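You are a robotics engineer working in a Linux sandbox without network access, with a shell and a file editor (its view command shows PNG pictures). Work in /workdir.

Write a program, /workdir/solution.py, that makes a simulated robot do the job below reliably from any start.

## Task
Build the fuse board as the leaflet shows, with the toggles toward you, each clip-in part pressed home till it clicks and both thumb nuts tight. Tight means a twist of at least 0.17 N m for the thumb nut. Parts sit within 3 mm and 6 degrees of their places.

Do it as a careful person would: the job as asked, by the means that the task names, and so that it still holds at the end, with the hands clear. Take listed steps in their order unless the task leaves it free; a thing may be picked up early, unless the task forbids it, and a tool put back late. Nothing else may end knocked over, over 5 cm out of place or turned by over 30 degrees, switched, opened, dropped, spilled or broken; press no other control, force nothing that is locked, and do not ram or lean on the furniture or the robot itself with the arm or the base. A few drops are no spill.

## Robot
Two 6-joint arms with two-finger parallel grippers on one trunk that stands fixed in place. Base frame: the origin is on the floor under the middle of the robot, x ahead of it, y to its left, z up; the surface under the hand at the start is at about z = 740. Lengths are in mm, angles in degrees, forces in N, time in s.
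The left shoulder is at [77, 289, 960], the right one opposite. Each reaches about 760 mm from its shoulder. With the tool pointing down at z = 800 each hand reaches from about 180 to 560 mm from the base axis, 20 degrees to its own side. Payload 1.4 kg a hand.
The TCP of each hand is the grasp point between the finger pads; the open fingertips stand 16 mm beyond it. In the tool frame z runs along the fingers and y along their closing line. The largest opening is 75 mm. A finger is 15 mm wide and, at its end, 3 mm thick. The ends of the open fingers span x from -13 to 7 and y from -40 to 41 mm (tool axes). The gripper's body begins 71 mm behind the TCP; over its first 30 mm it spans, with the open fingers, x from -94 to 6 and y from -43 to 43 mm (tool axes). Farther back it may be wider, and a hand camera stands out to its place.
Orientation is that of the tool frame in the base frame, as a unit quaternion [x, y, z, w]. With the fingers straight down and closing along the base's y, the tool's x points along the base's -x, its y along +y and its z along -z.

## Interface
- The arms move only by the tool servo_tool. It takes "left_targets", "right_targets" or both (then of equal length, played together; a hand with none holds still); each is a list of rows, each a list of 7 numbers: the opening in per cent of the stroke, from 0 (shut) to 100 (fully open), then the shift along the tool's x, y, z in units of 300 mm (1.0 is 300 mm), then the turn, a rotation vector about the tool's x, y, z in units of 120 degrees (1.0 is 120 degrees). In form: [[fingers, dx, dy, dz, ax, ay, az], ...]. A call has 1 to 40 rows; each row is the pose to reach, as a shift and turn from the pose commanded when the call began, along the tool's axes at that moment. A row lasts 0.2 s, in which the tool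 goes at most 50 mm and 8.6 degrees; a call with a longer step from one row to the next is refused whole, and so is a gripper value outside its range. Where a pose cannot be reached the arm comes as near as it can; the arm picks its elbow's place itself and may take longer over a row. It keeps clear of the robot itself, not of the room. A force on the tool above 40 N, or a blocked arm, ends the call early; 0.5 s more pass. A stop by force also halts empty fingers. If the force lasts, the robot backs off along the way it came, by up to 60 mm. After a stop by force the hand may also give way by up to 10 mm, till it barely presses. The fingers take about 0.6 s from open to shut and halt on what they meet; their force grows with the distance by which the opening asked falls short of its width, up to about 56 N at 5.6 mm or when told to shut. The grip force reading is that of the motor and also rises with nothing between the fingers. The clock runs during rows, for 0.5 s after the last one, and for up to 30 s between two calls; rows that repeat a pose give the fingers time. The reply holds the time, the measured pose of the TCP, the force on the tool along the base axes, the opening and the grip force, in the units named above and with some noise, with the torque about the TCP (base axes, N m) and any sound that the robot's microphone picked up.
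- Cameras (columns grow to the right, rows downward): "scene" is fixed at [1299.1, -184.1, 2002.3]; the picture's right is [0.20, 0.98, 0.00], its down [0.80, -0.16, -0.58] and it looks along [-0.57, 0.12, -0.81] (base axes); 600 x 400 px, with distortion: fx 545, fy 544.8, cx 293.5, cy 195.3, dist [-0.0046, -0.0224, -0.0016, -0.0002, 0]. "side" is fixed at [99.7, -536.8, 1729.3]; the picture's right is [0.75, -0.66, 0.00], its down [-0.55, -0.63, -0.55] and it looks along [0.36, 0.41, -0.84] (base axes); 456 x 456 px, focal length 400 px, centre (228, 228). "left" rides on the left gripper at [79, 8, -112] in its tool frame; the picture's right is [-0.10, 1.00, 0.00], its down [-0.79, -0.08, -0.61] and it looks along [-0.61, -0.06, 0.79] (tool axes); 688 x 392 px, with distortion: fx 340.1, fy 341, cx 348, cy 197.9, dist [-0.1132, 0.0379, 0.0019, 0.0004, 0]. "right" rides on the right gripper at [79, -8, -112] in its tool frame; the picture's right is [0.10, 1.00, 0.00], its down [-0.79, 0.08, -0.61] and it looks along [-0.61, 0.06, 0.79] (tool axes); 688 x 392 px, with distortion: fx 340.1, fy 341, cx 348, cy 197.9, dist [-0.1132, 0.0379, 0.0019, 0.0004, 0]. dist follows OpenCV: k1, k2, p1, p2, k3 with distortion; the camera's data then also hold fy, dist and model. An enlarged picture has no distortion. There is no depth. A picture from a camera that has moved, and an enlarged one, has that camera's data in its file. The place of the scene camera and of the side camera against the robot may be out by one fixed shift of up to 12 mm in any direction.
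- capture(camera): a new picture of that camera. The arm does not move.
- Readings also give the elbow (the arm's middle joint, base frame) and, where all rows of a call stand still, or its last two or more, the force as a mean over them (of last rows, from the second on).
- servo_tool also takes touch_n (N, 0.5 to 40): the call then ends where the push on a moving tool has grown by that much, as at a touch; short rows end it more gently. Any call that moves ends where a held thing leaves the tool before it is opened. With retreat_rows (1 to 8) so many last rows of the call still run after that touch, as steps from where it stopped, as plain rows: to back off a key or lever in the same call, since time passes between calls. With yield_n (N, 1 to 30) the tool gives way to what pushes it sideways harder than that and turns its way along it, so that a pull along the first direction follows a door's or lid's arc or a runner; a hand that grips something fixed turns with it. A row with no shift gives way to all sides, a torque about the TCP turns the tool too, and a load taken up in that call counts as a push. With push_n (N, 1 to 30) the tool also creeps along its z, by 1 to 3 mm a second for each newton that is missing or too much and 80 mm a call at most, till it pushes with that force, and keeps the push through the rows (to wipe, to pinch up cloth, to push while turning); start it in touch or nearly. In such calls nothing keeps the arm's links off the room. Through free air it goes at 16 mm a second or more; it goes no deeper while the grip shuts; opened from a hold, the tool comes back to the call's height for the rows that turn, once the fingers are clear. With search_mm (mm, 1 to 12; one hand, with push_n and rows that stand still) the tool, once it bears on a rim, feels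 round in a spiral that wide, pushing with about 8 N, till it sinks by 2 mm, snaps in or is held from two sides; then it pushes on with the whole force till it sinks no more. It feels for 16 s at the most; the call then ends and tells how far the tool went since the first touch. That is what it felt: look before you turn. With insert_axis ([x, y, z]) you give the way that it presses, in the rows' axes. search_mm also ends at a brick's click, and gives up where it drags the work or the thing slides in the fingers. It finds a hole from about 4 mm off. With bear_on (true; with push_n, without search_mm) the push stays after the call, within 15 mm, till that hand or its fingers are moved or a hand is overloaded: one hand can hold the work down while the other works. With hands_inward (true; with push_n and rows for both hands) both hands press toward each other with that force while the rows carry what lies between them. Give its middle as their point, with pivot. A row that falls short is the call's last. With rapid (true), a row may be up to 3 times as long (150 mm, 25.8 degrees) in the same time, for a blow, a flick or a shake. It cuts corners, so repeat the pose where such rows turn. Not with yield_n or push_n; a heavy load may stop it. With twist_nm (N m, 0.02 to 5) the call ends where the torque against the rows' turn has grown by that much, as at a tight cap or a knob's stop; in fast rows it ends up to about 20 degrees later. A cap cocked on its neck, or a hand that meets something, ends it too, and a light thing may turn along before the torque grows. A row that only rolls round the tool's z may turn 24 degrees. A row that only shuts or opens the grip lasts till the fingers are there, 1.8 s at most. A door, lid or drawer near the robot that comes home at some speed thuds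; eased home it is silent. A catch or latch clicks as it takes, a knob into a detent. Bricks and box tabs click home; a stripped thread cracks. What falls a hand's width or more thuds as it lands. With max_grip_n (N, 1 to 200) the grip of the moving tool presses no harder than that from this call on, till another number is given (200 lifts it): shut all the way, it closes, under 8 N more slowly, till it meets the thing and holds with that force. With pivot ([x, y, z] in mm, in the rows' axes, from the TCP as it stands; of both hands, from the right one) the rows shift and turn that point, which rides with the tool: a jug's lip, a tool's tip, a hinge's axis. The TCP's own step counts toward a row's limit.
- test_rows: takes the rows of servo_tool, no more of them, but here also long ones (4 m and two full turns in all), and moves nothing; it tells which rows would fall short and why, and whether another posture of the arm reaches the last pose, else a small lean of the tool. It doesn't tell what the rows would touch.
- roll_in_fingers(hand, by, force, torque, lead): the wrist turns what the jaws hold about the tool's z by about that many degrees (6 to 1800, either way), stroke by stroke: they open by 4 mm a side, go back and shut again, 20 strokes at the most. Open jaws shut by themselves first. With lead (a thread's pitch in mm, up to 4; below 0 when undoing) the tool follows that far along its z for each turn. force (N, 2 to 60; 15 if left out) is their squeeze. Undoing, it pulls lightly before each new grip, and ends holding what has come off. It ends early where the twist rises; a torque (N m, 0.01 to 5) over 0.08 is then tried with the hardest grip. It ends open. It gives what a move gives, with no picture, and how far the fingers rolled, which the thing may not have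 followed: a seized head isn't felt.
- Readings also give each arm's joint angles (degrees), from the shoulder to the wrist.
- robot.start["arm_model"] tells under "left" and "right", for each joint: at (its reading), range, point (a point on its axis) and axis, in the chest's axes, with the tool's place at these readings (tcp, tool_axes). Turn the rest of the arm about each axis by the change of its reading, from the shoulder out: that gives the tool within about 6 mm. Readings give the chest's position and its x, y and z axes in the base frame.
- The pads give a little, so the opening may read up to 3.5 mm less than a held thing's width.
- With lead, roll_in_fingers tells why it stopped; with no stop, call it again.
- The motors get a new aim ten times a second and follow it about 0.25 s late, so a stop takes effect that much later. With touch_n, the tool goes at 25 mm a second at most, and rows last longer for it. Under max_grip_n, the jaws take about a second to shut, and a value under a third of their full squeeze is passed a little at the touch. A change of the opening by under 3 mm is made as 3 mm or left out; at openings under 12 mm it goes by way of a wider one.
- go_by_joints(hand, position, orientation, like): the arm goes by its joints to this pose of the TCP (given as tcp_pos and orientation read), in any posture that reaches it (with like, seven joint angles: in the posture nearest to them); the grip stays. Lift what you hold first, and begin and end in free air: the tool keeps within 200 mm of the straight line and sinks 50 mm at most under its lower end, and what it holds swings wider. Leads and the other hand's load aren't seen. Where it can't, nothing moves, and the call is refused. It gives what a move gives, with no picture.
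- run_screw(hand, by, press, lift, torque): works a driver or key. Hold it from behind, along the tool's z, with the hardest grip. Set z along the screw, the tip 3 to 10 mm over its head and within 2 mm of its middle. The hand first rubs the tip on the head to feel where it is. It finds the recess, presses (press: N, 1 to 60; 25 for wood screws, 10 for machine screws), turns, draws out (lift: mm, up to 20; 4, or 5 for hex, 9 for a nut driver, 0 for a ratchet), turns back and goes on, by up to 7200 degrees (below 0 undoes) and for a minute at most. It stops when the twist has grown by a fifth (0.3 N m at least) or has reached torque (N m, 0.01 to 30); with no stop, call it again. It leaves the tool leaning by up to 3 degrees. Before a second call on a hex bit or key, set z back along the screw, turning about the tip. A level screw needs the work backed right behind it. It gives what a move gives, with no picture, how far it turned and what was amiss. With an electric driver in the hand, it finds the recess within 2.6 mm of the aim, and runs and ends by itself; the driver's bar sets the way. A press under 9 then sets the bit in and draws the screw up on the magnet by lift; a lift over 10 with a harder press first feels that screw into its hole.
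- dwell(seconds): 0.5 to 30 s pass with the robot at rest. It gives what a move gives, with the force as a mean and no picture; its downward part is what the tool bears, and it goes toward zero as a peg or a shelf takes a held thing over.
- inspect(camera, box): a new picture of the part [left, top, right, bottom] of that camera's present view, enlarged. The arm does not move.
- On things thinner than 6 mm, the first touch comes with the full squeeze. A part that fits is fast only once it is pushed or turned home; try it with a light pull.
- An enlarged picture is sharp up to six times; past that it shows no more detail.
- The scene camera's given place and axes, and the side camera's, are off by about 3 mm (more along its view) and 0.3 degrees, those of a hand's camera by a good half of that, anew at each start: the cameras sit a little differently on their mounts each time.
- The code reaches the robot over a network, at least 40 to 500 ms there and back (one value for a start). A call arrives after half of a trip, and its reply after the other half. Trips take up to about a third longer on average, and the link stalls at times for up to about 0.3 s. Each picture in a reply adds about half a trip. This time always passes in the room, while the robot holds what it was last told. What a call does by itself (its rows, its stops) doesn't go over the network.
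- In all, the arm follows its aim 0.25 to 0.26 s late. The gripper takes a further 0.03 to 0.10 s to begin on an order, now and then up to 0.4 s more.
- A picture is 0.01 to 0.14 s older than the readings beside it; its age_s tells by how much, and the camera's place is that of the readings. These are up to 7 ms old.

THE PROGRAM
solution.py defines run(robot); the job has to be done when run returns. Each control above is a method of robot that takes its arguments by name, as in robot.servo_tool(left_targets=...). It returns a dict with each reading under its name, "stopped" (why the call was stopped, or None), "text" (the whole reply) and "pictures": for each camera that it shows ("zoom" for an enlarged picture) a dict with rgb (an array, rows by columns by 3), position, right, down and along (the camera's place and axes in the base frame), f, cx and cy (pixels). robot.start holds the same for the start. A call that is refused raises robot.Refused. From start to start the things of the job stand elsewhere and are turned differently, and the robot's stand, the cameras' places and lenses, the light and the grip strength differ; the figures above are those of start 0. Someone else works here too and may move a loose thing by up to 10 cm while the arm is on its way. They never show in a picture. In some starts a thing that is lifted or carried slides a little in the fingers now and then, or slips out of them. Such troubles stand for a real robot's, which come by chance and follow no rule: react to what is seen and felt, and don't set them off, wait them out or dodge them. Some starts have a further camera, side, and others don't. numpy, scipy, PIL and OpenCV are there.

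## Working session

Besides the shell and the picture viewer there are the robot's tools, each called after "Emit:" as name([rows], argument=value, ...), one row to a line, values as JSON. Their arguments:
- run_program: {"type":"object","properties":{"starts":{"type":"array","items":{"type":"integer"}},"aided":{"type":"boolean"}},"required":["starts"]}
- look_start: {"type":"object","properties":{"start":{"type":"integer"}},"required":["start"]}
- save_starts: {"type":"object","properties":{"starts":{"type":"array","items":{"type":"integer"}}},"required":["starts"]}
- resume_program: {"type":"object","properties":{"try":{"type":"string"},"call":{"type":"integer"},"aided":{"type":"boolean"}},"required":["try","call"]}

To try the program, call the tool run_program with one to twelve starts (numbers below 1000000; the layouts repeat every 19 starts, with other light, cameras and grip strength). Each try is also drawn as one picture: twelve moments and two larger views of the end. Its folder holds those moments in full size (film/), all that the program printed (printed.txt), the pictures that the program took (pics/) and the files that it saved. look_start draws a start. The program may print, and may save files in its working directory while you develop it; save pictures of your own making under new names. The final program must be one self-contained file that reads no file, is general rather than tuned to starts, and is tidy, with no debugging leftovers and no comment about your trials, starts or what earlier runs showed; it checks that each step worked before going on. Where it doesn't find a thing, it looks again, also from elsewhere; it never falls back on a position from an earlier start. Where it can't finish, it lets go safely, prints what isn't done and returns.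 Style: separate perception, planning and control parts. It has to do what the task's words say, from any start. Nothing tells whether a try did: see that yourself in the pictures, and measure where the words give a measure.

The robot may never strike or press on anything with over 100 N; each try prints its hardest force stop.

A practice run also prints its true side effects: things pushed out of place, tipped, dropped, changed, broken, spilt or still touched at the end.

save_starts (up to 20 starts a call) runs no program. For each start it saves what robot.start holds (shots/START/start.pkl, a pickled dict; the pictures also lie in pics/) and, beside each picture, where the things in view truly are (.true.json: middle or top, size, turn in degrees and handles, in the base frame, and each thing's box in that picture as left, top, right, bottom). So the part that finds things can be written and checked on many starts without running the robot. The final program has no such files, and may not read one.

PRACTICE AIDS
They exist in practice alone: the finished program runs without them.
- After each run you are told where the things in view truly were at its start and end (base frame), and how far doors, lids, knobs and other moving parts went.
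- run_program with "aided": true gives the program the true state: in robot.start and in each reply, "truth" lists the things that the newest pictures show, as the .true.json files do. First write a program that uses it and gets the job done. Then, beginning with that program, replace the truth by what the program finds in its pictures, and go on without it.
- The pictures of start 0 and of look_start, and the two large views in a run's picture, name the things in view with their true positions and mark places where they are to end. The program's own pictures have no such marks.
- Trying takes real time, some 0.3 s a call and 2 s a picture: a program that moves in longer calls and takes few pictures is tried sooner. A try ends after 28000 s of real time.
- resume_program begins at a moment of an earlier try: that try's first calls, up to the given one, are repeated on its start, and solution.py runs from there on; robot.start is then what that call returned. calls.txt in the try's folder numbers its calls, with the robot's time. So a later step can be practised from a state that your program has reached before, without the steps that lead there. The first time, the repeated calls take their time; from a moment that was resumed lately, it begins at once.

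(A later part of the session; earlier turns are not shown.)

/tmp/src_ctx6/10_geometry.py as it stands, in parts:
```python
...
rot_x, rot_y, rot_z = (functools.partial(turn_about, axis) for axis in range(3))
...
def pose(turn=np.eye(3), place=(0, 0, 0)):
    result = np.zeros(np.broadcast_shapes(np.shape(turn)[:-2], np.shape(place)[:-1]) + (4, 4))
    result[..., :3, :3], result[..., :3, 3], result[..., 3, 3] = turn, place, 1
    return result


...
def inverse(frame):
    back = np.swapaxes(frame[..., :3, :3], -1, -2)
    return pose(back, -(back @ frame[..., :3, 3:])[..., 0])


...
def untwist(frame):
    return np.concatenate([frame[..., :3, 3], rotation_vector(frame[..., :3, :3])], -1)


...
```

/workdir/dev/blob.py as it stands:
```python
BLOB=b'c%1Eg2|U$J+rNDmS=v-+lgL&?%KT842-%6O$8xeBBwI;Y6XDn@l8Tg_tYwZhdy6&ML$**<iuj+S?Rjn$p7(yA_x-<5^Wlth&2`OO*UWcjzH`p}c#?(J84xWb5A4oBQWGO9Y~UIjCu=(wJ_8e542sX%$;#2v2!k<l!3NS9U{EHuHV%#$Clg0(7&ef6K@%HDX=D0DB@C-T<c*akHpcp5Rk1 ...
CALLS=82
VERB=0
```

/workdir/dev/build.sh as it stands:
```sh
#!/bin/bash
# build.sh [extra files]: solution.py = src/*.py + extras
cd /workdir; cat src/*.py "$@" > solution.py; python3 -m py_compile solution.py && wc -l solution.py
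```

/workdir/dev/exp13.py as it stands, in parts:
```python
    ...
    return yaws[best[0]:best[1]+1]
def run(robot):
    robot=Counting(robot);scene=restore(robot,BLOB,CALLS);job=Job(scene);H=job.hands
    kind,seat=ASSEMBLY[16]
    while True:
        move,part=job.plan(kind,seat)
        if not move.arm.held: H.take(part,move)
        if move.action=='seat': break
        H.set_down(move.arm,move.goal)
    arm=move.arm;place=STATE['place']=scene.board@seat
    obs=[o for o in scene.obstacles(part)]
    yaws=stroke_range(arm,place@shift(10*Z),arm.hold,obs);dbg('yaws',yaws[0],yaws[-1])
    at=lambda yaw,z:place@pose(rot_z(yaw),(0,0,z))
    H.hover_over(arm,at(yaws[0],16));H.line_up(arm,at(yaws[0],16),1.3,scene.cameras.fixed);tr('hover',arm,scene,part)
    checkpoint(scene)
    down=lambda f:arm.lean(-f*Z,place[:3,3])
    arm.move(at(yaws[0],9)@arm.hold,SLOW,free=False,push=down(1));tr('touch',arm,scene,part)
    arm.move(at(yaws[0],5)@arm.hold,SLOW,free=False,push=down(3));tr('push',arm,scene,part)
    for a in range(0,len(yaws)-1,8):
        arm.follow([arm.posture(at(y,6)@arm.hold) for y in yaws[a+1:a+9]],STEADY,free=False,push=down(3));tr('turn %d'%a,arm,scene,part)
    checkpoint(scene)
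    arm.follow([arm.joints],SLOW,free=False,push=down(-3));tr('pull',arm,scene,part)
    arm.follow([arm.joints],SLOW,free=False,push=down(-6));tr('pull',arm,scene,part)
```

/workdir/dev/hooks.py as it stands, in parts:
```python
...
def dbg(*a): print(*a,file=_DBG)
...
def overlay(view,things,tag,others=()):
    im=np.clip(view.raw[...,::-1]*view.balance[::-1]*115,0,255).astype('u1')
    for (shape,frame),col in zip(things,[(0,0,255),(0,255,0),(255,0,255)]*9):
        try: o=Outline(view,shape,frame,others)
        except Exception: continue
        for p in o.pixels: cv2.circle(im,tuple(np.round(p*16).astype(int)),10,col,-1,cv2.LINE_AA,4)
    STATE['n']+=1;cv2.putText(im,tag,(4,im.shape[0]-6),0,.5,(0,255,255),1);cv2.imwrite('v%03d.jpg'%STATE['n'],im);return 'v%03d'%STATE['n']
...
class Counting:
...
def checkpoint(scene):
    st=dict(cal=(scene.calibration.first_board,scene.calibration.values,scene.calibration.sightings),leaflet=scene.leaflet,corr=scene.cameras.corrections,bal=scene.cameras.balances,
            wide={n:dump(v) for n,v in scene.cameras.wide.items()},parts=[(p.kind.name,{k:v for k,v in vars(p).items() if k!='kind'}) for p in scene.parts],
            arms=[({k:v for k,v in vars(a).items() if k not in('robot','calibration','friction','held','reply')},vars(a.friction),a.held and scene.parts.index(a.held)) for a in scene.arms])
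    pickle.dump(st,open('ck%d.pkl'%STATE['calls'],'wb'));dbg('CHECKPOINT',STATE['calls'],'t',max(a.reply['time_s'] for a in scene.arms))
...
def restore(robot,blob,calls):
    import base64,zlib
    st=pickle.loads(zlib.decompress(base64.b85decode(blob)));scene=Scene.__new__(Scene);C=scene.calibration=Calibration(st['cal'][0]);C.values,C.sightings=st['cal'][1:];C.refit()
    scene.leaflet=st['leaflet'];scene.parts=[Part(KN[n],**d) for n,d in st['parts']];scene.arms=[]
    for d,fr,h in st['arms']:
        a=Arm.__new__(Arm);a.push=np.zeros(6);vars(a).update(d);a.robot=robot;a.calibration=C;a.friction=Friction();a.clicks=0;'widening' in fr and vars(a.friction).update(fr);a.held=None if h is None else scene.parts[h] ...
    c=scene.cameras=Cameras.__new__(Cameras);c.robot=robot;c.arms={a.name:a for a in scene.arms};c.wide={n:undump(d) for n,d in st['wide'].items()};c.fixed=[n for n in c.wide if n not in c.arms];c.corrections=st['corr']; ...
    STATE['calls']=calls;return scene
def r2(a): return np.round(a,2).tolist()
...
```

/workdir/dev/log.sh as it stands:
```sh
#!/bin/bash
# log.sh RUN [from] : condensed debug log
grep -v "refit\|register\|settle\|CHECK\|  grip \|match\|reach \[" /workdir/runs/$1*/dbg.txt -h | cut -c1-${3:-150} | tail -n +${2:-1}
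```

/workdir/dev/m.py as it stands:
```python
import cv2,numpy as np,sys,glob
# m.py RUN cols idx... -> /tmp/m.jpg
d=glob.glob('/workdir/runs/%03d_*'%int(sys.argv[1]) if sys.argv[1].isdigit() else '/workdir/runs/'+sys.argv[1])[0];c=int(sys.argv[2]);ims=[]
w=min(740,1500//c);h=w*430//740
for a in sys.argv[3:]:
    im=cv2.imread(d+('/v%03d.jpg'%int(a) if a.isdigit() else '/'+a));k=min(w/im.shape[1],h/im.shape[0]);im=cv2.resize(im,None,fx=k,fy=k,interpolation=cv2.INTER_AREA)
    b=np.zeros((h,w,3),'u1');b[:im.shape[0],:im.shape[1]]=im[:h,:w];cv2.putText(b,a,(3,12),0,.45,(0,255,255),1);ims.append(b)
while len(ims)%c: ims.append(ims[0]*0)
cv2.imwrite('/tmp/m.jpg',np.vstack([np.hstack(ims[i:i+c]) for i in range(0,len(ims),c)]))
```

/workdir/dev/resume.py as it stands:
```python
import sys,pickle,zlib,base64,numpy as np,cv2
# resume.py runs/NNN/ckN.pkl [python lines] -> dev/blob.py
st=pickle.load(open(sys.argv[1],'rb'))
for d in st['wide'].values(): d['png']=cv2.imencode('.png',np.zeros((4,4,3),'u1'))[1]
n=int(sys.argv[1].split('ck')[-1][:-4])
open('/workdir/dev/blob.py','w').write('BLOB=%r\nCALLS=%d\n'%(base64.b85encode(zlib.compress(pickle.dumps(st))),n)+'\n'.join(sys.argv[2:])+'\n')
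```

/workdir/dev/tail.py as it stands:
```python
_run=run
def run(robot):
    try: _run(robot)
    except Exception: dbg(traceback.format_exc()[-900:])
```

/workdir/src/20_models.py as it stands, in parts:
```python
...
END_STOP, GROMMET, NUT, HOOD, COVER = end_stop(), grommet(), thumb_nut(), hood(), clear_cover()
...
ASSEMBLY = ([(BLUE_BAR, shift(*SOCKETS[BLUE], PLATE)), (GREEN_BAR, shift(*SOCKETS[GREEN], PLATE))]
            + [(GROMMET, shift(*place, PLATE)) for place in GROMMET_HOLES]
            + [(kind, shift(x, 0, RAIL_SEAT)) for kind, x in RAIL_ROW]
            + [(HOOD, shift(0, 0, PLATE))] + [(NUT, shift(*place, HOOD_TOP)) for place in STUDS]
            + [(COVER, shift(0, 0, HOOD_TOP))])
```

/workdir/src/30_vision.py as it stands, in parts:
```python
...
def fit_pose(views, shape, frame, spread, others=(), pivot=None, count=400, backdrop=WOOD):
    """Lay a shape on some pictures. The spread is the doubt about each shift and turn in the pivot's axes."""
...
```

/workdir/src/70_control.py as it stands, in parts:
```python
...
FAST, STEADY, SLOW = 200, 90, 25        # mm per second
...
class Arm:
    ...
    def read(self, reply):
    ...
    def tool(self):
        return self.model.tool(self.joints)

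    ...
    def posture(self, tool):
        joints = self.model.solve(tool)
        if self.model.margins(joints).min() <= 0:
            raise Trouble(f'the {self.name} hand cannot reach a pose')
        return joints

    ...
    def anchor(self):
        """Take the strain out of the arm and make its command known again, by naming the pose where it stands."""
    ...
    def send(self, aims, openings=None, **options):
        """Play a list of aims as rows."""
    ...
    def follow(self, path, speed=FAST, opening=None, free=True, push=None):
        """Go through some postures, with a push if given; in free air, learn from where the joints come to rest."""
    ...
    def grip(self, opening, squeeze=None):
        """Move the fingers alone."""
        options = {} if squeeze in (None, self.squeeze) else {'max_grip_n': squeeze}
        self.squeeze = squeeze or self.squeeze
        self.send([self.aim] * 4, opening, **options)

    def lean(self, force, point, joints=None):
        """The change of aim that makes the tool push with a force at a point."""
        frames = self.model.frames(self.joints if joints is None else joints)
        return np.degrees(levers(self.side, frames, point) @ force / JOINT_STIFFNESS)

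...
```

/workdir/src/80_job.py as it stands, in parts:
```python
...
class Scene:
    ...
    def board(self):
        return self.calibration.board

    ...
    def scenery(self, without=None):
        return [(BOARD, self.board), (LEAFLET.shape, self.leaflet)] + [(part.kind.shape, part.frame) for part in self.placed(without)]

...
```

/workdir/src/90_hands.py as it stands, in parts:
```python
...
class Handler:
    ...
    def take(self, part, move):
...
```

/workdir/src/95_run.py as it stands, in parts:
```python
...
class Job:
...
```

View /tmp/m.jpg

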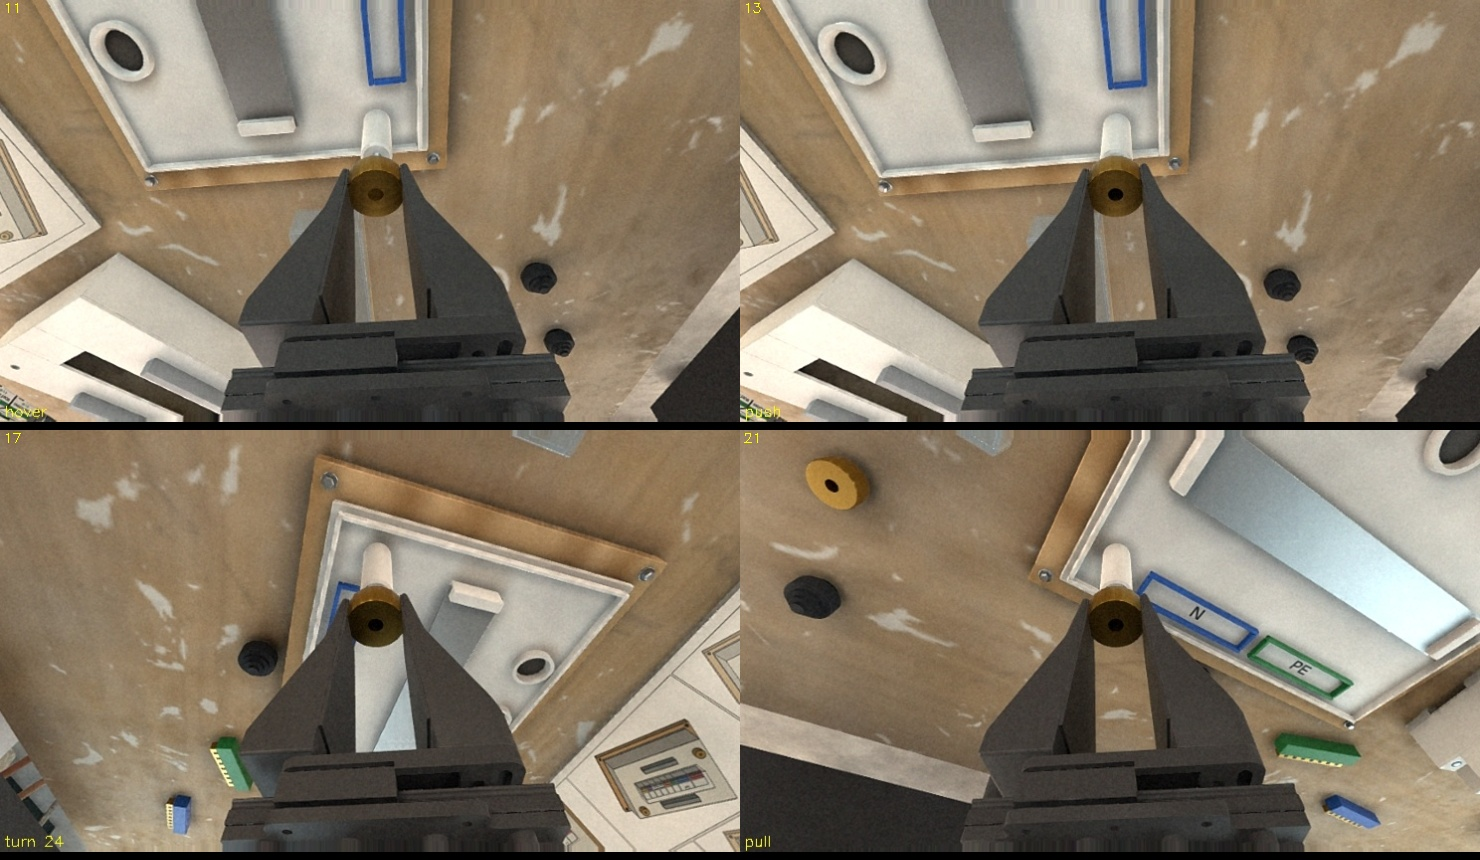

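```bash
cd /workdir && grep CHECK runs/040*/dbg.txt; python3 - <<'EOF'
s=open('dev/exp13.py').read()
s=s[:s.index('def run(robot)')]+'''def run(robot):
    robot=Counting(robot);scene=restore(robot,BLOB,CALLS);job=Job(scene);H=job.hands
    kind,seat=ASSEMBLY[16];arm=scene.arms[0];part=arm.held;place=STATE['place']=scene.board@seat
    at=lambda yaw,z:place@pose(rot_z(yaw),(0,0,z))
    down=lambda f:arm.lean(-f*Z,place[:3,3])
    yaws=-np.arange(10,226,5.);z=7.5
    for k in range(19):
        arm.follow([arm.joints],SLOW,free=False)
        arm.grip(38)
        arm.follow([arm.posture(at(y,z)@arm.hold) for y in yaws[::-1]],FAST)
        arm.grip(0,12);w=arm.width
        arm.follow([arm.posture(at(y,z-.3)@arm.hold) for y in yaws],FAST,free=False)
        est=untwist(inverse(place)@arm.tool@inverse(arm.hold))
        v=scene.cameras.take(arm.name)
        fit=fit_pose([v],NUT.shape,at(0,z),(.5,.5,2,.1,.1,.1),scene.scenery(part))
        dbg(k,est,r2(arm.reply['left_wrist_torque']),arm.reply['left_ft_force'],w,arm.reply['left_gripper_force'],'lead',r2(arm.aim-arm.motors),'seen',(inverse(place)@fit.frame)[:3,3],'%.2f'%fit.score,overlay(v,[(NUT.shape,fit.frame)],'n'))
        z=max(-3,z-.6)
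    checkpoint(scene)
    arm.follow([arm.joints],SLOW,free=False)
    arm.grip(38);arm.follow([arm.posture(at(y,z)@arm.hold) for y in yaws[::-1]],FAST);arm.grip(0,200)
    a0,m0=arm.aim.copy(),arm.motors.copy();d=(arm.posture(at(yaws[0]-1,z)@arm.hold)-arm.posture(at(yaws[0],z)@arm.hold))
    for k in range(1,26):
        arm.send([a0+d*k*1.]*4);dbg(k,r2(arm.motors-m0),r2(arm.reply['left_wrist_torque']))
'''
open('dev/exp14.py','w').write(s)
EOF
python3 dev/resume.py $(ls runs/040*/ck*.pkl | sort -V | tail -1) "VERB=0" && dev/build.sh dev/hooks.py dev/exp14.py dev/blob.py dev/tail.py; grep CALLS dev/blob.py | tail -1 | cut -c1-20
```

```text
CHECKPOINT 107 t 175.1
CHECKPOINT 123 t 205.4
2290 solution.py
CALLS=123
```

Emit:
resume_program(try="040_start0", call=123, aided=true)

```text
start 0: the program ran to its end; ended at 427 s after 80 calls; force stops 0; side effects: none; picture: runs/041_start0/film.png
truly, at the start (base frame, mm): fuse board hood middle [681.0, 383.0, 772.0], turned -62.0 degrees; red toggle main switch middle [704.0, -395.0, 758.0], turned 148.0 degrees; blue toggle safety switch middle [370.0, -521.0, 758.0], turned -96.0 degrees; green toggle breaker middle [506.0, -345.0, 776.0], turned -84.0 degrees; orange toggle breaker middle [446.0, -208.0, 776.0], turned -77.0 degrees; black toggle breaker middle [481.0, -397.0, 776.0], turned -81.0 degrees; black toggle breaker middle [588.0, -390.0, 776.0], turned -90.0 degrees; purple toggle breaker middle [438.0, -269.0, 776.0], turned -67.0 degrees; yellow toggle breaker middle [462.0, -446.0, 776.0], turned -97.0 degrees; end stop middle [600.0, -248.0, 745.0], turned -64.0 degrees; end stop middle [532.0, -199.0, 745.0], turned 172.0 degrees; blue terminal bar middle [273.0,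 -298.0, 747.0], turned -94.0 degrees; green terminal bar middle [338.0, -160.0, 747.0], turned -74.0 degrees; cable grommet middle [292.0, 272.0, 752.0], turned 15.0 degrees; cable grommet middle [250.0, 376.0, 752.0], turned 55.0 degrees; cable grommet middle [357.0, 4.0, 752.0], turned 35.0 degrees
truly, at the end (base frame, mm): fuse board hood middle [681.0, 383.0, 772.0], turned -62.0 degrees; red toggle main switch middle [704.0, -395.0, 758.0], turned 148.0 degrees; blue toggle safety switch middle [370.0, -521.0, 758.0], turned -96.0 degrees; green toggle breaker middle [506.0, -345.0, 776.0], turned -84.0 degrees; orange toggle breaker middle [446.0, -208.0, 776.0], turned -77.0 degrees; black toggle breaker middle [481.0, -397.0, 776.0], turned -81.0 degrees; black toggle breaker middle [588.0, -390.0, 776.0], turned -90.0 degrees; purple toggle breaker middle [438.0, -269.0, 776.0], turned -67.0 degrees; yellow toggle breaker middle [462.0, -446.0, 776.0], turned -97.0 degrees; end stop middle [600.0, -248.0, 745.0], turned -64.0 degrees; end stop middle [532.0, -199.0, 745.0], turned 172.0 degrees; blue terminal bar middle [273.0, -298.0, 747.0], turned -94.0 degrees; green terminal bar middle [338.0, -160.0, 747.0], turned -74.0 degrees; cable grommet middle [292.0, 272.0, 752.0], turned 15.0 degrees; cable grommet middle [250.0, 376.0, 752.0], turned 55.0 degrees; cable grommet middle [357.0, 4.0, 752.0], turned 35.0 degrees
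```

```bash
cd /workdir && dev/log.sh 041 1 220
```

```text
0 [  0.8   0.2   7.8  -0.1  -0.2 135.7] [-0.18, -0.05, 0.08] [3.6, -1.5, 0.2] 22.8 14.1 lead [0.41, -1.95, 1.17, -1.57, 1.26, -1.28] seen [0.1 0.1 8.1] 0.79 v001
1 [  0.4   0.5   6.6   0.   -0.4 136.1] [-0.15, -0.03, 0.05] [2.7, -2.1, -0.4] 23.9 10.9 lead [0.45, -1.89, 0.91, -1.2, 1.14, -1.68] seen [0.  0.  7.4] 0.70 v002
2 [  0.4   0.3   6.1   0.   -0.2 135.7] [-0.12, 0.0, 0.07] [2.8, -1.4, -0.1] 24.4 8.9 lead [0.45, -1.85, 0.91, -1.32, 1.19, -1.38] seen [0.2 0.  6.9] 0.71 v003
3 [  0.8  -0.3   4.8  -0.1  -0.8 135.8] [-0.15, -0.11, 0.08] [2.0, -0.9, 0.7] 23.9 13.4 lead [0.36, -1.84, 0.68, -0.83, 1.17, -1.5] seen [ 0.  -0.1  6.1] 0.73 v004
4 [  0.4   0.1   4.3  -0.1  -0.4 135.5] [-0.13, 0.02, 0.07] [4.4, -2.4, -0.2] 23.0 13.6 lead [0.45, -1.92, 0.76, -1.04, 1.29, -1.13] seen [0.2 0.  5.9] 0.78 v005
5 [  1.2  -0.3   4.1  -0.1   0.1 135.9] [-0.16, 0.01, 0.05] [4.0, -1.4, -0.2] 23.7 13.6 lead [0.39, -2.17, 1.24, -1.56, 1.32, -1.6] seen [0.1 0.2 4.9] 0.71 v006
6 [  0.4   0.4   3.9  -0.1  -0.3 135.6] [-0.15, 0.0, 0.07] [3.2, -1.7, 0.6] 24.4 9.6 lead [0.49, -1.88, 0.87, -1.28, 1.22, -1.21] seen [0.2 0.2 4.3] 0.70 v007
7 [  0.6   0.4   2.7  -0.   -0.5 135.7] [-0.04, 0.05, 0.07] [4.3, -1.7, -0.6] 24.2 10.0 lead [0.45, -1.86, 0.69, -0.99, 1.1, -1.36] seen [0.2 0.  3.9] 0.72 v008
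8 [  0.2   0.5   2.3  -0.   -0.7 136.9] [-0.11, -0.06, 0.28] [2.3, -2.0, 0.1] 23.0 14.1 lead [0.47, -1.79, 0.59, -0.68, 1.11, -2.55] seen [ 0.2 -0.1  3.4] 0.79 v009
      said[203] stopped in row 2 (left hand): the held thing left the tool; the commanded pose is now the measured one
Traceback (most recent call last):
  File "solution.py", line 2289, in run
    try: _run(robot)
         ~~~~^^^^^^^
  File "solution.py", line 2272, in run
    arm.follow([arm.posture(at(y,z-.3)@arm.hold) for y in yaws],FAST,free=False)
    ~~~~~~~~~~^^^^^^^^^^^^^^^^^^^^^^^^^^^^^^^^^^^^^^^^^^^^^^^^^^^^^^^^^^^^^^^^^^
  File "solution.py", line 2170, in new
    r=old(*a,**k)
  File "solution.py", line 2170, in new
    r=old(*a,**k)
  File "solution.py", line 1615, in follow
    self.send(aims + pushes[np.r_[:len(pushes), -1]], opening)
    ~~~~~~~~~^^^^^^^^^^^^^^^^^^^^^^^^^^^^^^^^^^^^^^^^^^^^^^^^^
  File "solution.py", line 1575, in send
    raise self.loss()
<run_path>.Lost: the thumb nut has slipped from the fingers
```

```bash
cd /workdir && python3 dev/m.py 41 2 1 9; ls runs/041*/film runs/038*/film; tail -12 runs/038*/dbg.txt | cut -c1-200; tail -3 runs/041*/calls.txt
```

```text
runs/038_start0/film:
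00_421s.png
01_501s.png
02_559s.png
03_654s.png
04_728s.png
05_855s.png
06_951s.png
07_1113s.png
08_1236s.png
09_1444s.png
10_1603s.png
11_1787s.png

runs/041_start0/film:
00_132s.png
01_153s.png
02_171s.png
03_183s.png
04_209s.png
05_232s.png
06_263s.png
07_296s.png
08_332s.png
09_352s.png
10_397s.png
11_427s.png
      follow l 25 miss [0.22, 0.01, -0.35, 1.02, 0.47, 0.03] [-1.6  0.  -0.5]
    at [-2.6 -2.5 17.6 -4.  -0.3  0.1] [-1.3, 0.9, 1.6] 
      follow l 25 miss [0.01, 0.21, 0.05, -0.49, -1.51, 0.21] [-2.2 -2.9  1.3]
    at [ 6.  -5.8 19.5 -4.  -2.2 -0.7] [7.7, 2.1, -1.7] 
      follow l 25 miss [0.09, 0.75, 0.36, -1.24, -0.99, -0.21] [-1.8 -2.4 -4.1]
    at [ 4.2 -2.  11.4 -0.1 -0.8 -0.8] [6.1, -0.5, -1.6] 
      follow l 25 miss [0.12, 0.23, -0.12, 0.15, -0.09, -0.19] [-0.9 -0.7 -1.2]
    at [ 1.  -1.  -1.4 -0.1  0.1 -0.3] [0.9, 0.8, 5.9] 
    anchor [0.9, 0.8, 5.9] clicks 0
    grip left (26.6,) 26.5 0.0
      follow l 50 miss [-2.14, -0.04, -1.22, 3.6, -4.95, -1.35] [-2.1  6.4 10.1]
CHECKPOINT 1000 t 1786.9
201 421.4 s servo_tool
202 425.6 s servo_tool
203 426.8 s servo_tool
```

View /tmp/m.jpg

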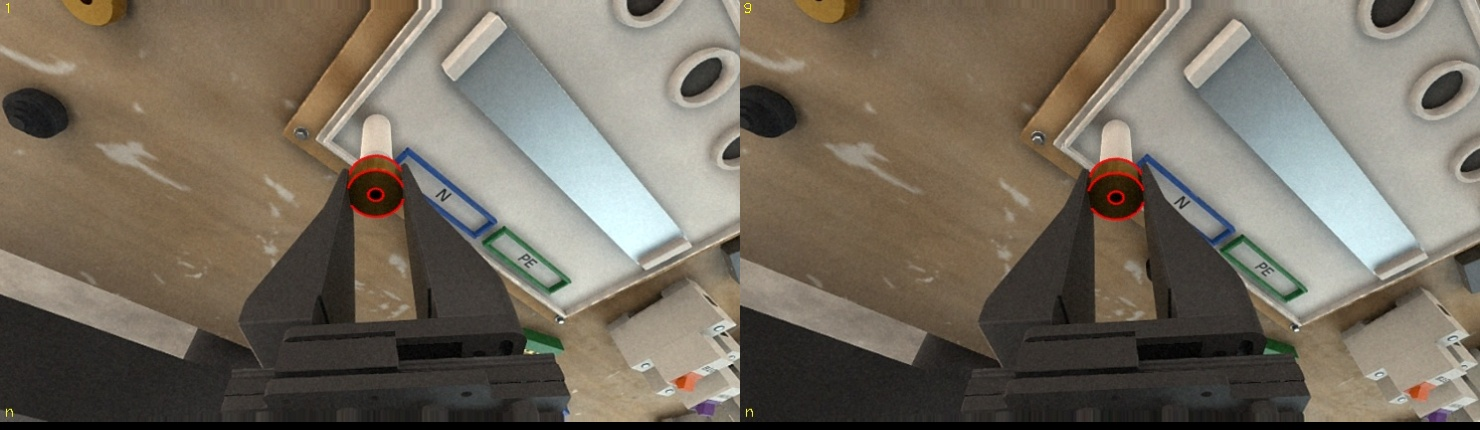

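```bash
cd /workdir && python3 - <<'EOF'
s=open('dev/exp13.py').read()
s=s[:s.index('def run(robot)')]+'''def run(robot):
    robot=Counting(robot);scene=restore(robot,BLOB,203);job=Job(scene);H=job.hands
    kind,seat=ASSEMBLY[16];arm=scene.arms[0];part=arm.held;place=STATE['place']=scene.board@seat
    arm.read(robot.start);arm.held=None;arm.anchor();arm.grip(38)
    at=lambda yaw,z:place@pose(rot_z(yaw),(0,0,z))
    z=2.5
    arm.follow([arm.posture(at(y,z)@arm.hold) for y in (-30,-50,-70)],STEADY);arm.grip(0,200)
    a0,m0=arm.aim.copy(),arm.motors.copy();d=(arm.posture(at(-71,z)@arm.hold)-arm.posture(at(-70,z)@arm.hold));dbg(r2(d),r2(a0-m0),arm.width)
    for k in [*range(1,12),*range(12,50,2)]:
        try: arm.send([a0+d*k*1.]*3)
        except Trouble as t: dbg(t)
        dbg(k,r2(arm.motors-m0),r2(arm.reply['left_wrist_torque']),'%.2f'%((arm.aim-arm.motors)[5]*.1745),arm.width)
'''
open('dev/exp14.py','w').write(s)
EOF
dev/build.sh dev/hooks.py dev/exp14.py dev/blob.py dev/tail.py
```

```text
2279 solution.py
```

Emit:
resume_program(try="041_start0", call=203, aided=true)

```text
start 0: the program ran to its end; ended at 479 s after 35 calls; force stops 0; side effects: fuse nut1 is still touched; picture: runs/042_start0/film.png
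truly, at the start (base frame, mm): fuse board hood middle [681.0, 383.0, 772.0], turned -62.0 degrees; red toggle main switch middle [704.0, -395.0, 758.0], turned 148.0 degrees; blue toggle safety switch middle [370.0, -521.0, 758.0], turned -96.0 degrees; green toggle breaker middle [506.0, -345.0, 776.0], turned -84.0 degrees; orange toggle breaker middle [446.0, -208.0, 776.0], turned -77.0 degrees; black toggle breaker middle [481.0, -397.0, 776.0], turned -81.0 degrees; black toggle breaker middle [588.0, -390.0, 776.0], turned -90.0 degrees; purple toggle breaker middle [438.0, -269.0, 776.0], turned -67.0 degrees; yellow toggle breaker middle [462.0, -446.0, 776.0], turned -97.0 degrees; end stop middle [600.0, -248.0, 745.0], turned -64.0 degrees; end stop middle [532.0, -199.0, 745.0], turned 172.0 degrees; blue terminal bar middle [273.0, -298.0, 747.0], turned -94.0 degrees; green terminal bar middle [338.0, -160.0, 747.0], turned -74.0 degrees; cable grommet middle [292.0, 272.0, 752.0], turned 15.0 degrees; cable grommet middle [250.0, 376.0, 752.0], turned 55.0 degrees; cable grommet middle [357.0, 4.0, 752.0], turned 35.0 degrees
truly, at the end (base frame, mm): fuse board hood middle [681.0, 383.0, 772.0], turned -62.0 degrees; red toggle main switch middle [704.0, -395.0, 758.0], turned 148.0 degrees; blue toggle safety switch middle [370.0, -521.0, 758.0], turned -96.0 degrees; green toggle breaker middle [506.0, -345.0, 776.0], turned -84.0 degrees; orange toggle breaker middle [446.0, -208.0, 776.0], turned -77.0 degrees; black toggle breaker middle [481.0, -397.0, 776.0], turned -81.0 degrees; black toggle breaker middle [588.0, -390.0, 776.0], turned -90.0 degrees; purple toggle breaker middle [438.0, -269.0, 776.0], turned -67.0 degrees; yellow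 toggle breaker middle [462.0, -446.0, 776.0], turned -97.0 degrees; end stop middle [600.0, -248.0, 745.0], turned -64.0 degrees; end stop middle [532.0, -199.0, 745.0], turned 172.0 degrees; blue terminal bar middle [273.0, -298.0, 747.0], turned -94.0 degrees; green terminal bar middle [338.0, -160.0, 747.0], turned -74.0 degrees; cable grommet middle [292.0, 272.0, 752.0], turned 15.0 degrees; cable grommet middle [250.0, 376.0, 752.0], turned 55.0 degrees; cable grommet middle [357.0, 4.0, 752.0], turned 35.0 degrees
```

```bash
cd /workdir && dev/log.sh 042 1 220
```

```text
    anchor [0.9, 0.0, 0.3] clicks 0
[0.07, 0.12, -0.21, 0.1, -0.01, -0.93] [0.23, 1.33, -0.84, 0.97, -1.05, -0.59] 24.2
1 [0.01, 0.03, -0.05, 0.03, -0.0, -0.1] [-0.04, -0.05, 0.12] -0.25 24.2
2 [0.04, 0.03, -0.07, 0.01, -0.01, -0.8] [0.07, -0.03, 0.13] -0.29 24.2
3 [0.02, 0.16, -0.26, 0.0, -0.2, -2.0] [0.11, 0.05, 0.14] -0.24 24.2
4 [0.12, 0.21, -0.37, 0.02, -0.11, -2.7] [0.06, 0.02, 0.12] -0.28 24.2
5 [0.19, 0.25, -0.47, 0.0, -0.09, -3.6] [0.12, 0.1, 0.12] -0.29 24.2
6 [0.22, 0.63, -1.1, 0.48, -0.21, -4.9] [0.02, -0.02, 0.12] -0.22 23.9
7 [0.32, 0.68, -1.21, 0.4, -0.11, -5.7] [0.07, -0.01, 0.11] -0.25 23.9
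8 [0.37, 0.96, -1.69, 0.77, -0.18, -6.9] [0.1, -0.06, 0.14] -0.20 23.7
9 [0.42, 1.01, -1.79, 0.7, -0.21, -7.5] [0.09, 0.1, 0.1] -0.26 23.7
10 [0.5, 1.01, -1.81, 0.58, -0.2, -8.6] [0.11, 0.12, 0.09] -0.23 23.7
11 [0.58, 1.3, -2.32, 0.98, -0.19, -9.7] [0.06, -0.04, 0.09] -0.20 23.7
12 [0.63, 1.32, -2.38, 0.91, -0.21, -10.3] [0.1, 0.11, 0.11] -0.26 23.5
14 [0.82, 1.73, -3.12, 1.26, -0.21, -12.49] [0.03, 0.06, 0.05] -0.20 23.0
16 [0.98, 2.14, -3.8, 1.78, -0.19, -14.5] [0.06, -0.03, 0.07] -0.17 23.0
18 [1.09, 2.12, -3.82, 1.66, -0.19, -15.6] [0.1, 0.07, 0.13] -0.31 23.0
20 [1.24, 2.16, -3.9, 1.67, -0.21, -17.09] [0.07, 0.0, 0.2] -0.37 23.0
22 [1.33, 2.66, -4.72, 2.35, -0.41, -18.89] [0.14, 0.03, 0.26] -0.38 23.0
24 [1.52, 2.82, -5.02, 2.47, -0.41, -20.8] [0.08, -0.02, 0.23] -0.37 23.2
26 [1.69, 3.15, -5.62, 2.84, -0.39, -22.6] [0.09, -0.03, 0.22] -0.39 23.5
28 [1.83, 3.51, -6.2, 3.29, -0.41, -24.4] [0.06, -0.05, 0.28] -0.40 23.7
30 [2.05, 3.51, -6.22, 3.18, -0.42, -26.19] [0.1, -0.03, 0.28] -0.41 23.7
32 [2.24, 4.03, -7.1, 3.88, -0.41, -28.09] [0.15, -0.02, 0.29] -0.40 23.9
34 [2.24, 4.02, -7.09, 3.8, -0.91, -30.1] [0.22, 0.02, 0.28] -0.38 23.9
36 [2.5, 4.16, -7.36, 3.9, -0.9, -32.5] [0.12, -0.05, 0.21] -0.28 24.4
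38 [2.64, 4.24, -7.54, 3.93, -1.01, -34.2] [0.11, -0.08, 0.18] -0.31 24.4
40 [2.76, 4.45, -7.9, 4.16, -1.12, -36.09] [0.14, -0.1, 0.17] -0.31 24.4
42 [3.0, 4.81, -8.5, 4.59, -1.1, -38.1] [0.08, -0.08, 0.2] -0.28 24.4
44 [3.18, 5.11, -9.01, 4.99, -1.09, -39.7] [0.06, -0.06, 0.15] -0.33 24.4
46 [3.22, 5.34, -9.4, 5.17, -1.4, -41.9] [0.22, 0.02, 0.16] -0.27 24.4
48 [3.5, 5.37, -9.45, 5.21, -1.3, -43.5] [0.17, -0.02, 0.11] -0.31 24.2
```

```bash
cd /workdir && sed -i 's/arm.held=None;arm.anchor();arm.grip(38)/arm.held=None;arm.squeeze=12;arm.anchor();arm.grip(38)/' dev/exp14.py && dev/build.sh dev/hooks.py dev/exp14.py dev/blob.py dev/tail.py
```

```text
2279 solution.py
```

Emit:
resume_program(try="041_start0", call=203, aided=true)

```text
start 0: the program ran to its end; ended at 477 s after 35 calls; force stops 0; side effects: fuse nut1 is still touched; picture: runs/043_start0/film.png
truly, at the start (base frame, mm): fuse board hood middle [681.0, 383.0, 772.0], turned -62.0 degrees; red toggle main switch middle [704.0, -395.0, 758.0], turned 148.0 degrees; blue toggle safety switch middle [370.0, -521.0, 758.0], turned -96.0 degrees; green toggle breaker middle [506.0, -345.0, 776.0], turned -84.0 degrees; orange toggle breaker middle [446.0, -208.0, 776.0], turned -77.0 degrees; black toggle breaker middle [481.0, -397.0, 776.0], turned -81.0 degrees; black toggle breaker middle [588.0, -390.0, 776.0], turned -90.0 degrees; purple toggle breaker middle [438.0, -269.0, 776.0], turned -67.0 degrees; yellow toggle breaker middle [462.0, -446.0, 776.0], turned -97.0 degrees; end stop middle [600.0, -248.0, 745.0], turned -64.0 degrees; end stop middle [532.0, -199.0, 745.0], turned 172.0 degrees; blue terminal bar middle [273.0, -298.0, 747.0], turned -94.0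 degrees; green terminal bar middle [338.0, -160.0, 747.0], turned -74.0 degrees; cable grommet middle [292.0, 272.0, 752.0], turned 15.0 degrees; cable grommet middle [250.0, 376.0, 752.0], turned 55.0 degrees; cable grommet middle [357.0, 4.0, 752.0], turned 35.0 degrees
truly, at the end (base frame, mm): fuse board hood middle [681.0, 383.0, 772.0], turned -62.0 degrees; red toggle main switch middle [704.0, -395.0, 758.0], turned 148.0 degrees; blue toggle safety switch middle [370.0, -521.0, 758.0], turned -96.0 degrees; green toggle breaker middle [506.0, -345.0, 776.0], turned -84.0 degrees; orange toggle breaker middle [446.0, -208.0, 776.0], turned -77.0 degrees; black toggle breaker middle [481.0, -397.0, 776.0], turned -81.0 degrees; black toggle breaker middle [588.0, -390.0, 776.0], turned -90.0 degrees; purple toggle breaker middle [438.0, -269.0, 776.0], turned -67.0 degrees; yellow toggle breaker middle [462.0, -446.0, 776.0], turned -97.0 degrees; end stop middle [600.0, -248.0, 745.0], turned -64.0 degrees; end stop middle [532.0, -199.0, 745.0], turned 172.0 degrees; blue terminal bar middle [273.0, -298.0, 747.0], turned -94.0 degrees; green terminal bar middle [338.0, -160.0, 747.0], turned -74.0 degrees; cable grommet middle [292.0, 272.0, 752.0], turned 15.0 degrees; cable grommet middle [250.0, 376.0, 752.0], turned 55.0 degrees; cable grommet middle [357.0, 4.0, 752.0], turned 35.0 degrees
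```

```bash
cd /workdir && dev/log.sh 043 1 220
```

```text
    anchor [0.9, 0.0, 0.3] clicks 0
[0.07, 0.12, -0.21, 0.1, -0.01, -0.93] [0.3, 1.3, -0.87, 0.95, -0.94, -0.89] 23.7
1 [0.01, 0.01, -0.0, -0.01, -0.0, -0.1] [0.05, -0.05, 0.21] -0.30 23.7
2 [0.02, 0.13, -0.2, 0.18, -0.0, -0.3] [0.06, -0.04, 0.3] -0.43 23.7
3 [0.07, 0.29, -0.49, 0.41, 0.01, -0.7] [0.09, -0.02, 0.35] -0.52 23.7
4 [0.08, 0.54, -0.93, 0.74, -0.09, -1.7] [0.14, 0.03, 0.31] -0.51 23.7
5 [0.12, 0.55, -0.99, 0.58, -0.1, -2.4] [0.28, 0.18, 0.34] -0.55 23.7
6 [0.26, 0.91, -1.6, 0.99, -0.08, -4.2] [0.17, 0.1, 0.28] -0.40 23.5
7 [0.29, 0.91, -1.62, 0.88, -0.09, -4.7] [0.21, 0.24, 0.25] -0.47 23.5
8 [0.38, 1.01, -1.81, 0.98, -0.09, -6.0] [0.22, 0.18, 0.2] -0.41 23.2
9 [0.47, 1.24, -2.2, 1.17, -0.08, -7.4] [0.17, 0.07, 0.17] -0.33 23.2
10 [0.54, 1.32, -2.4, 1.18, -0.07, -8.6] [0.21, 0.1, 0.12] -0.28 23.0
11 [0.6, 1.46, -2.64, 1.29, -0.1, -9.8] [0.25, 0.12, 0.07] -0.23 23.0
12 [0.66, 1.5, -2.72, 1.28, -0.08, -10.2] [0.31, 0.24, 0.16] -0.33 22.8
14 [0.86, 1.63, -2.96, 1.22, -0.08, -12.61] [0.35, 0.27, 0.02] -0.23 22.5
16 [0.97, 1.85, -3.37, 1.4, -0.08, -14.1] [0.31, 0.27, 0.11] -0.29 22.3
18 [1.07, 2.15, -3.9, 1.77, -0.09, -15.3] [0.36, 0.22, 0.27] -0.41 22.3
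20 [1.16, 2.22, -4.0, 1.79, -0.08, -16.2] [0.23, 0.09, 0.34] -0.58 22.3
22 [1.25, 2.47, -4.44, 2.08, -0.08, -17.3] [0.31, -0.09, 0.57] -0.71 22.1
24 [1.31, 2.83, -5.03, 2.56, -0.1, -18.09] [0.35, -0.07, 0.74] -0.90 22.1
26 [1.36, 2.85, -5.09, 2.47, -0.18, -19.1] [0.34, 0.2, 0.82] -1.05 22.3
28 [1.49, 3.34, -5.9, 3.08, -0.2, -20.6] [0.34, -0.01, 0.92] -1.11 22.3
30 [1.7, 3.47, -6.22, 3.2, -0.2, -22.6] [0.33, 0.1, 0.88] -1.09 22.8
32 [1.89, 3.58, -6.44, 3.17, -0.2, -24.6] [0.31, 0.03, 0.83] -1.06 23.0
34 [2.09, 4.0, -7.12, 3.58, -0.29, -26.9] [0.41, 0.05, 0.77] -0.99 23.0
36 [2.28, 4.02, -7.22, 3.46, -0.29, -28.8] [0.48, 0.06, 0.71] -0.98 23.2
38 [2.58, 4.5, -8.02, 3.98, -0.29, -31.5] [0.4, 0.01, 0.66] -0.84 23.5
40 [2.69, 4.53, -8.11, 3.87, -0.39, -33.3] [0.49, 0.06, 0.61] -0.85 23.7
42 [3.0, 4.83, -8.64, 4.24, -0.3, -35.6] [0.34, -0.08, 0.51] -0.77 23.7
44 [3.38, 5.24, -9.43, 4.55, -0.49, -40.6] [0.42, -0.08, 0.08] -0.22 22.8
46 [3.6, 5.25, -9.47, 4.5, -0.4, -42.0] [0.37, -0.1, 0.13] -0.30 22.5
48 [3.77, 5.31, -9.62, 4.57, -0.39, -43.8] [0.37, -0.22, 0.11] -0.31 22.3
```

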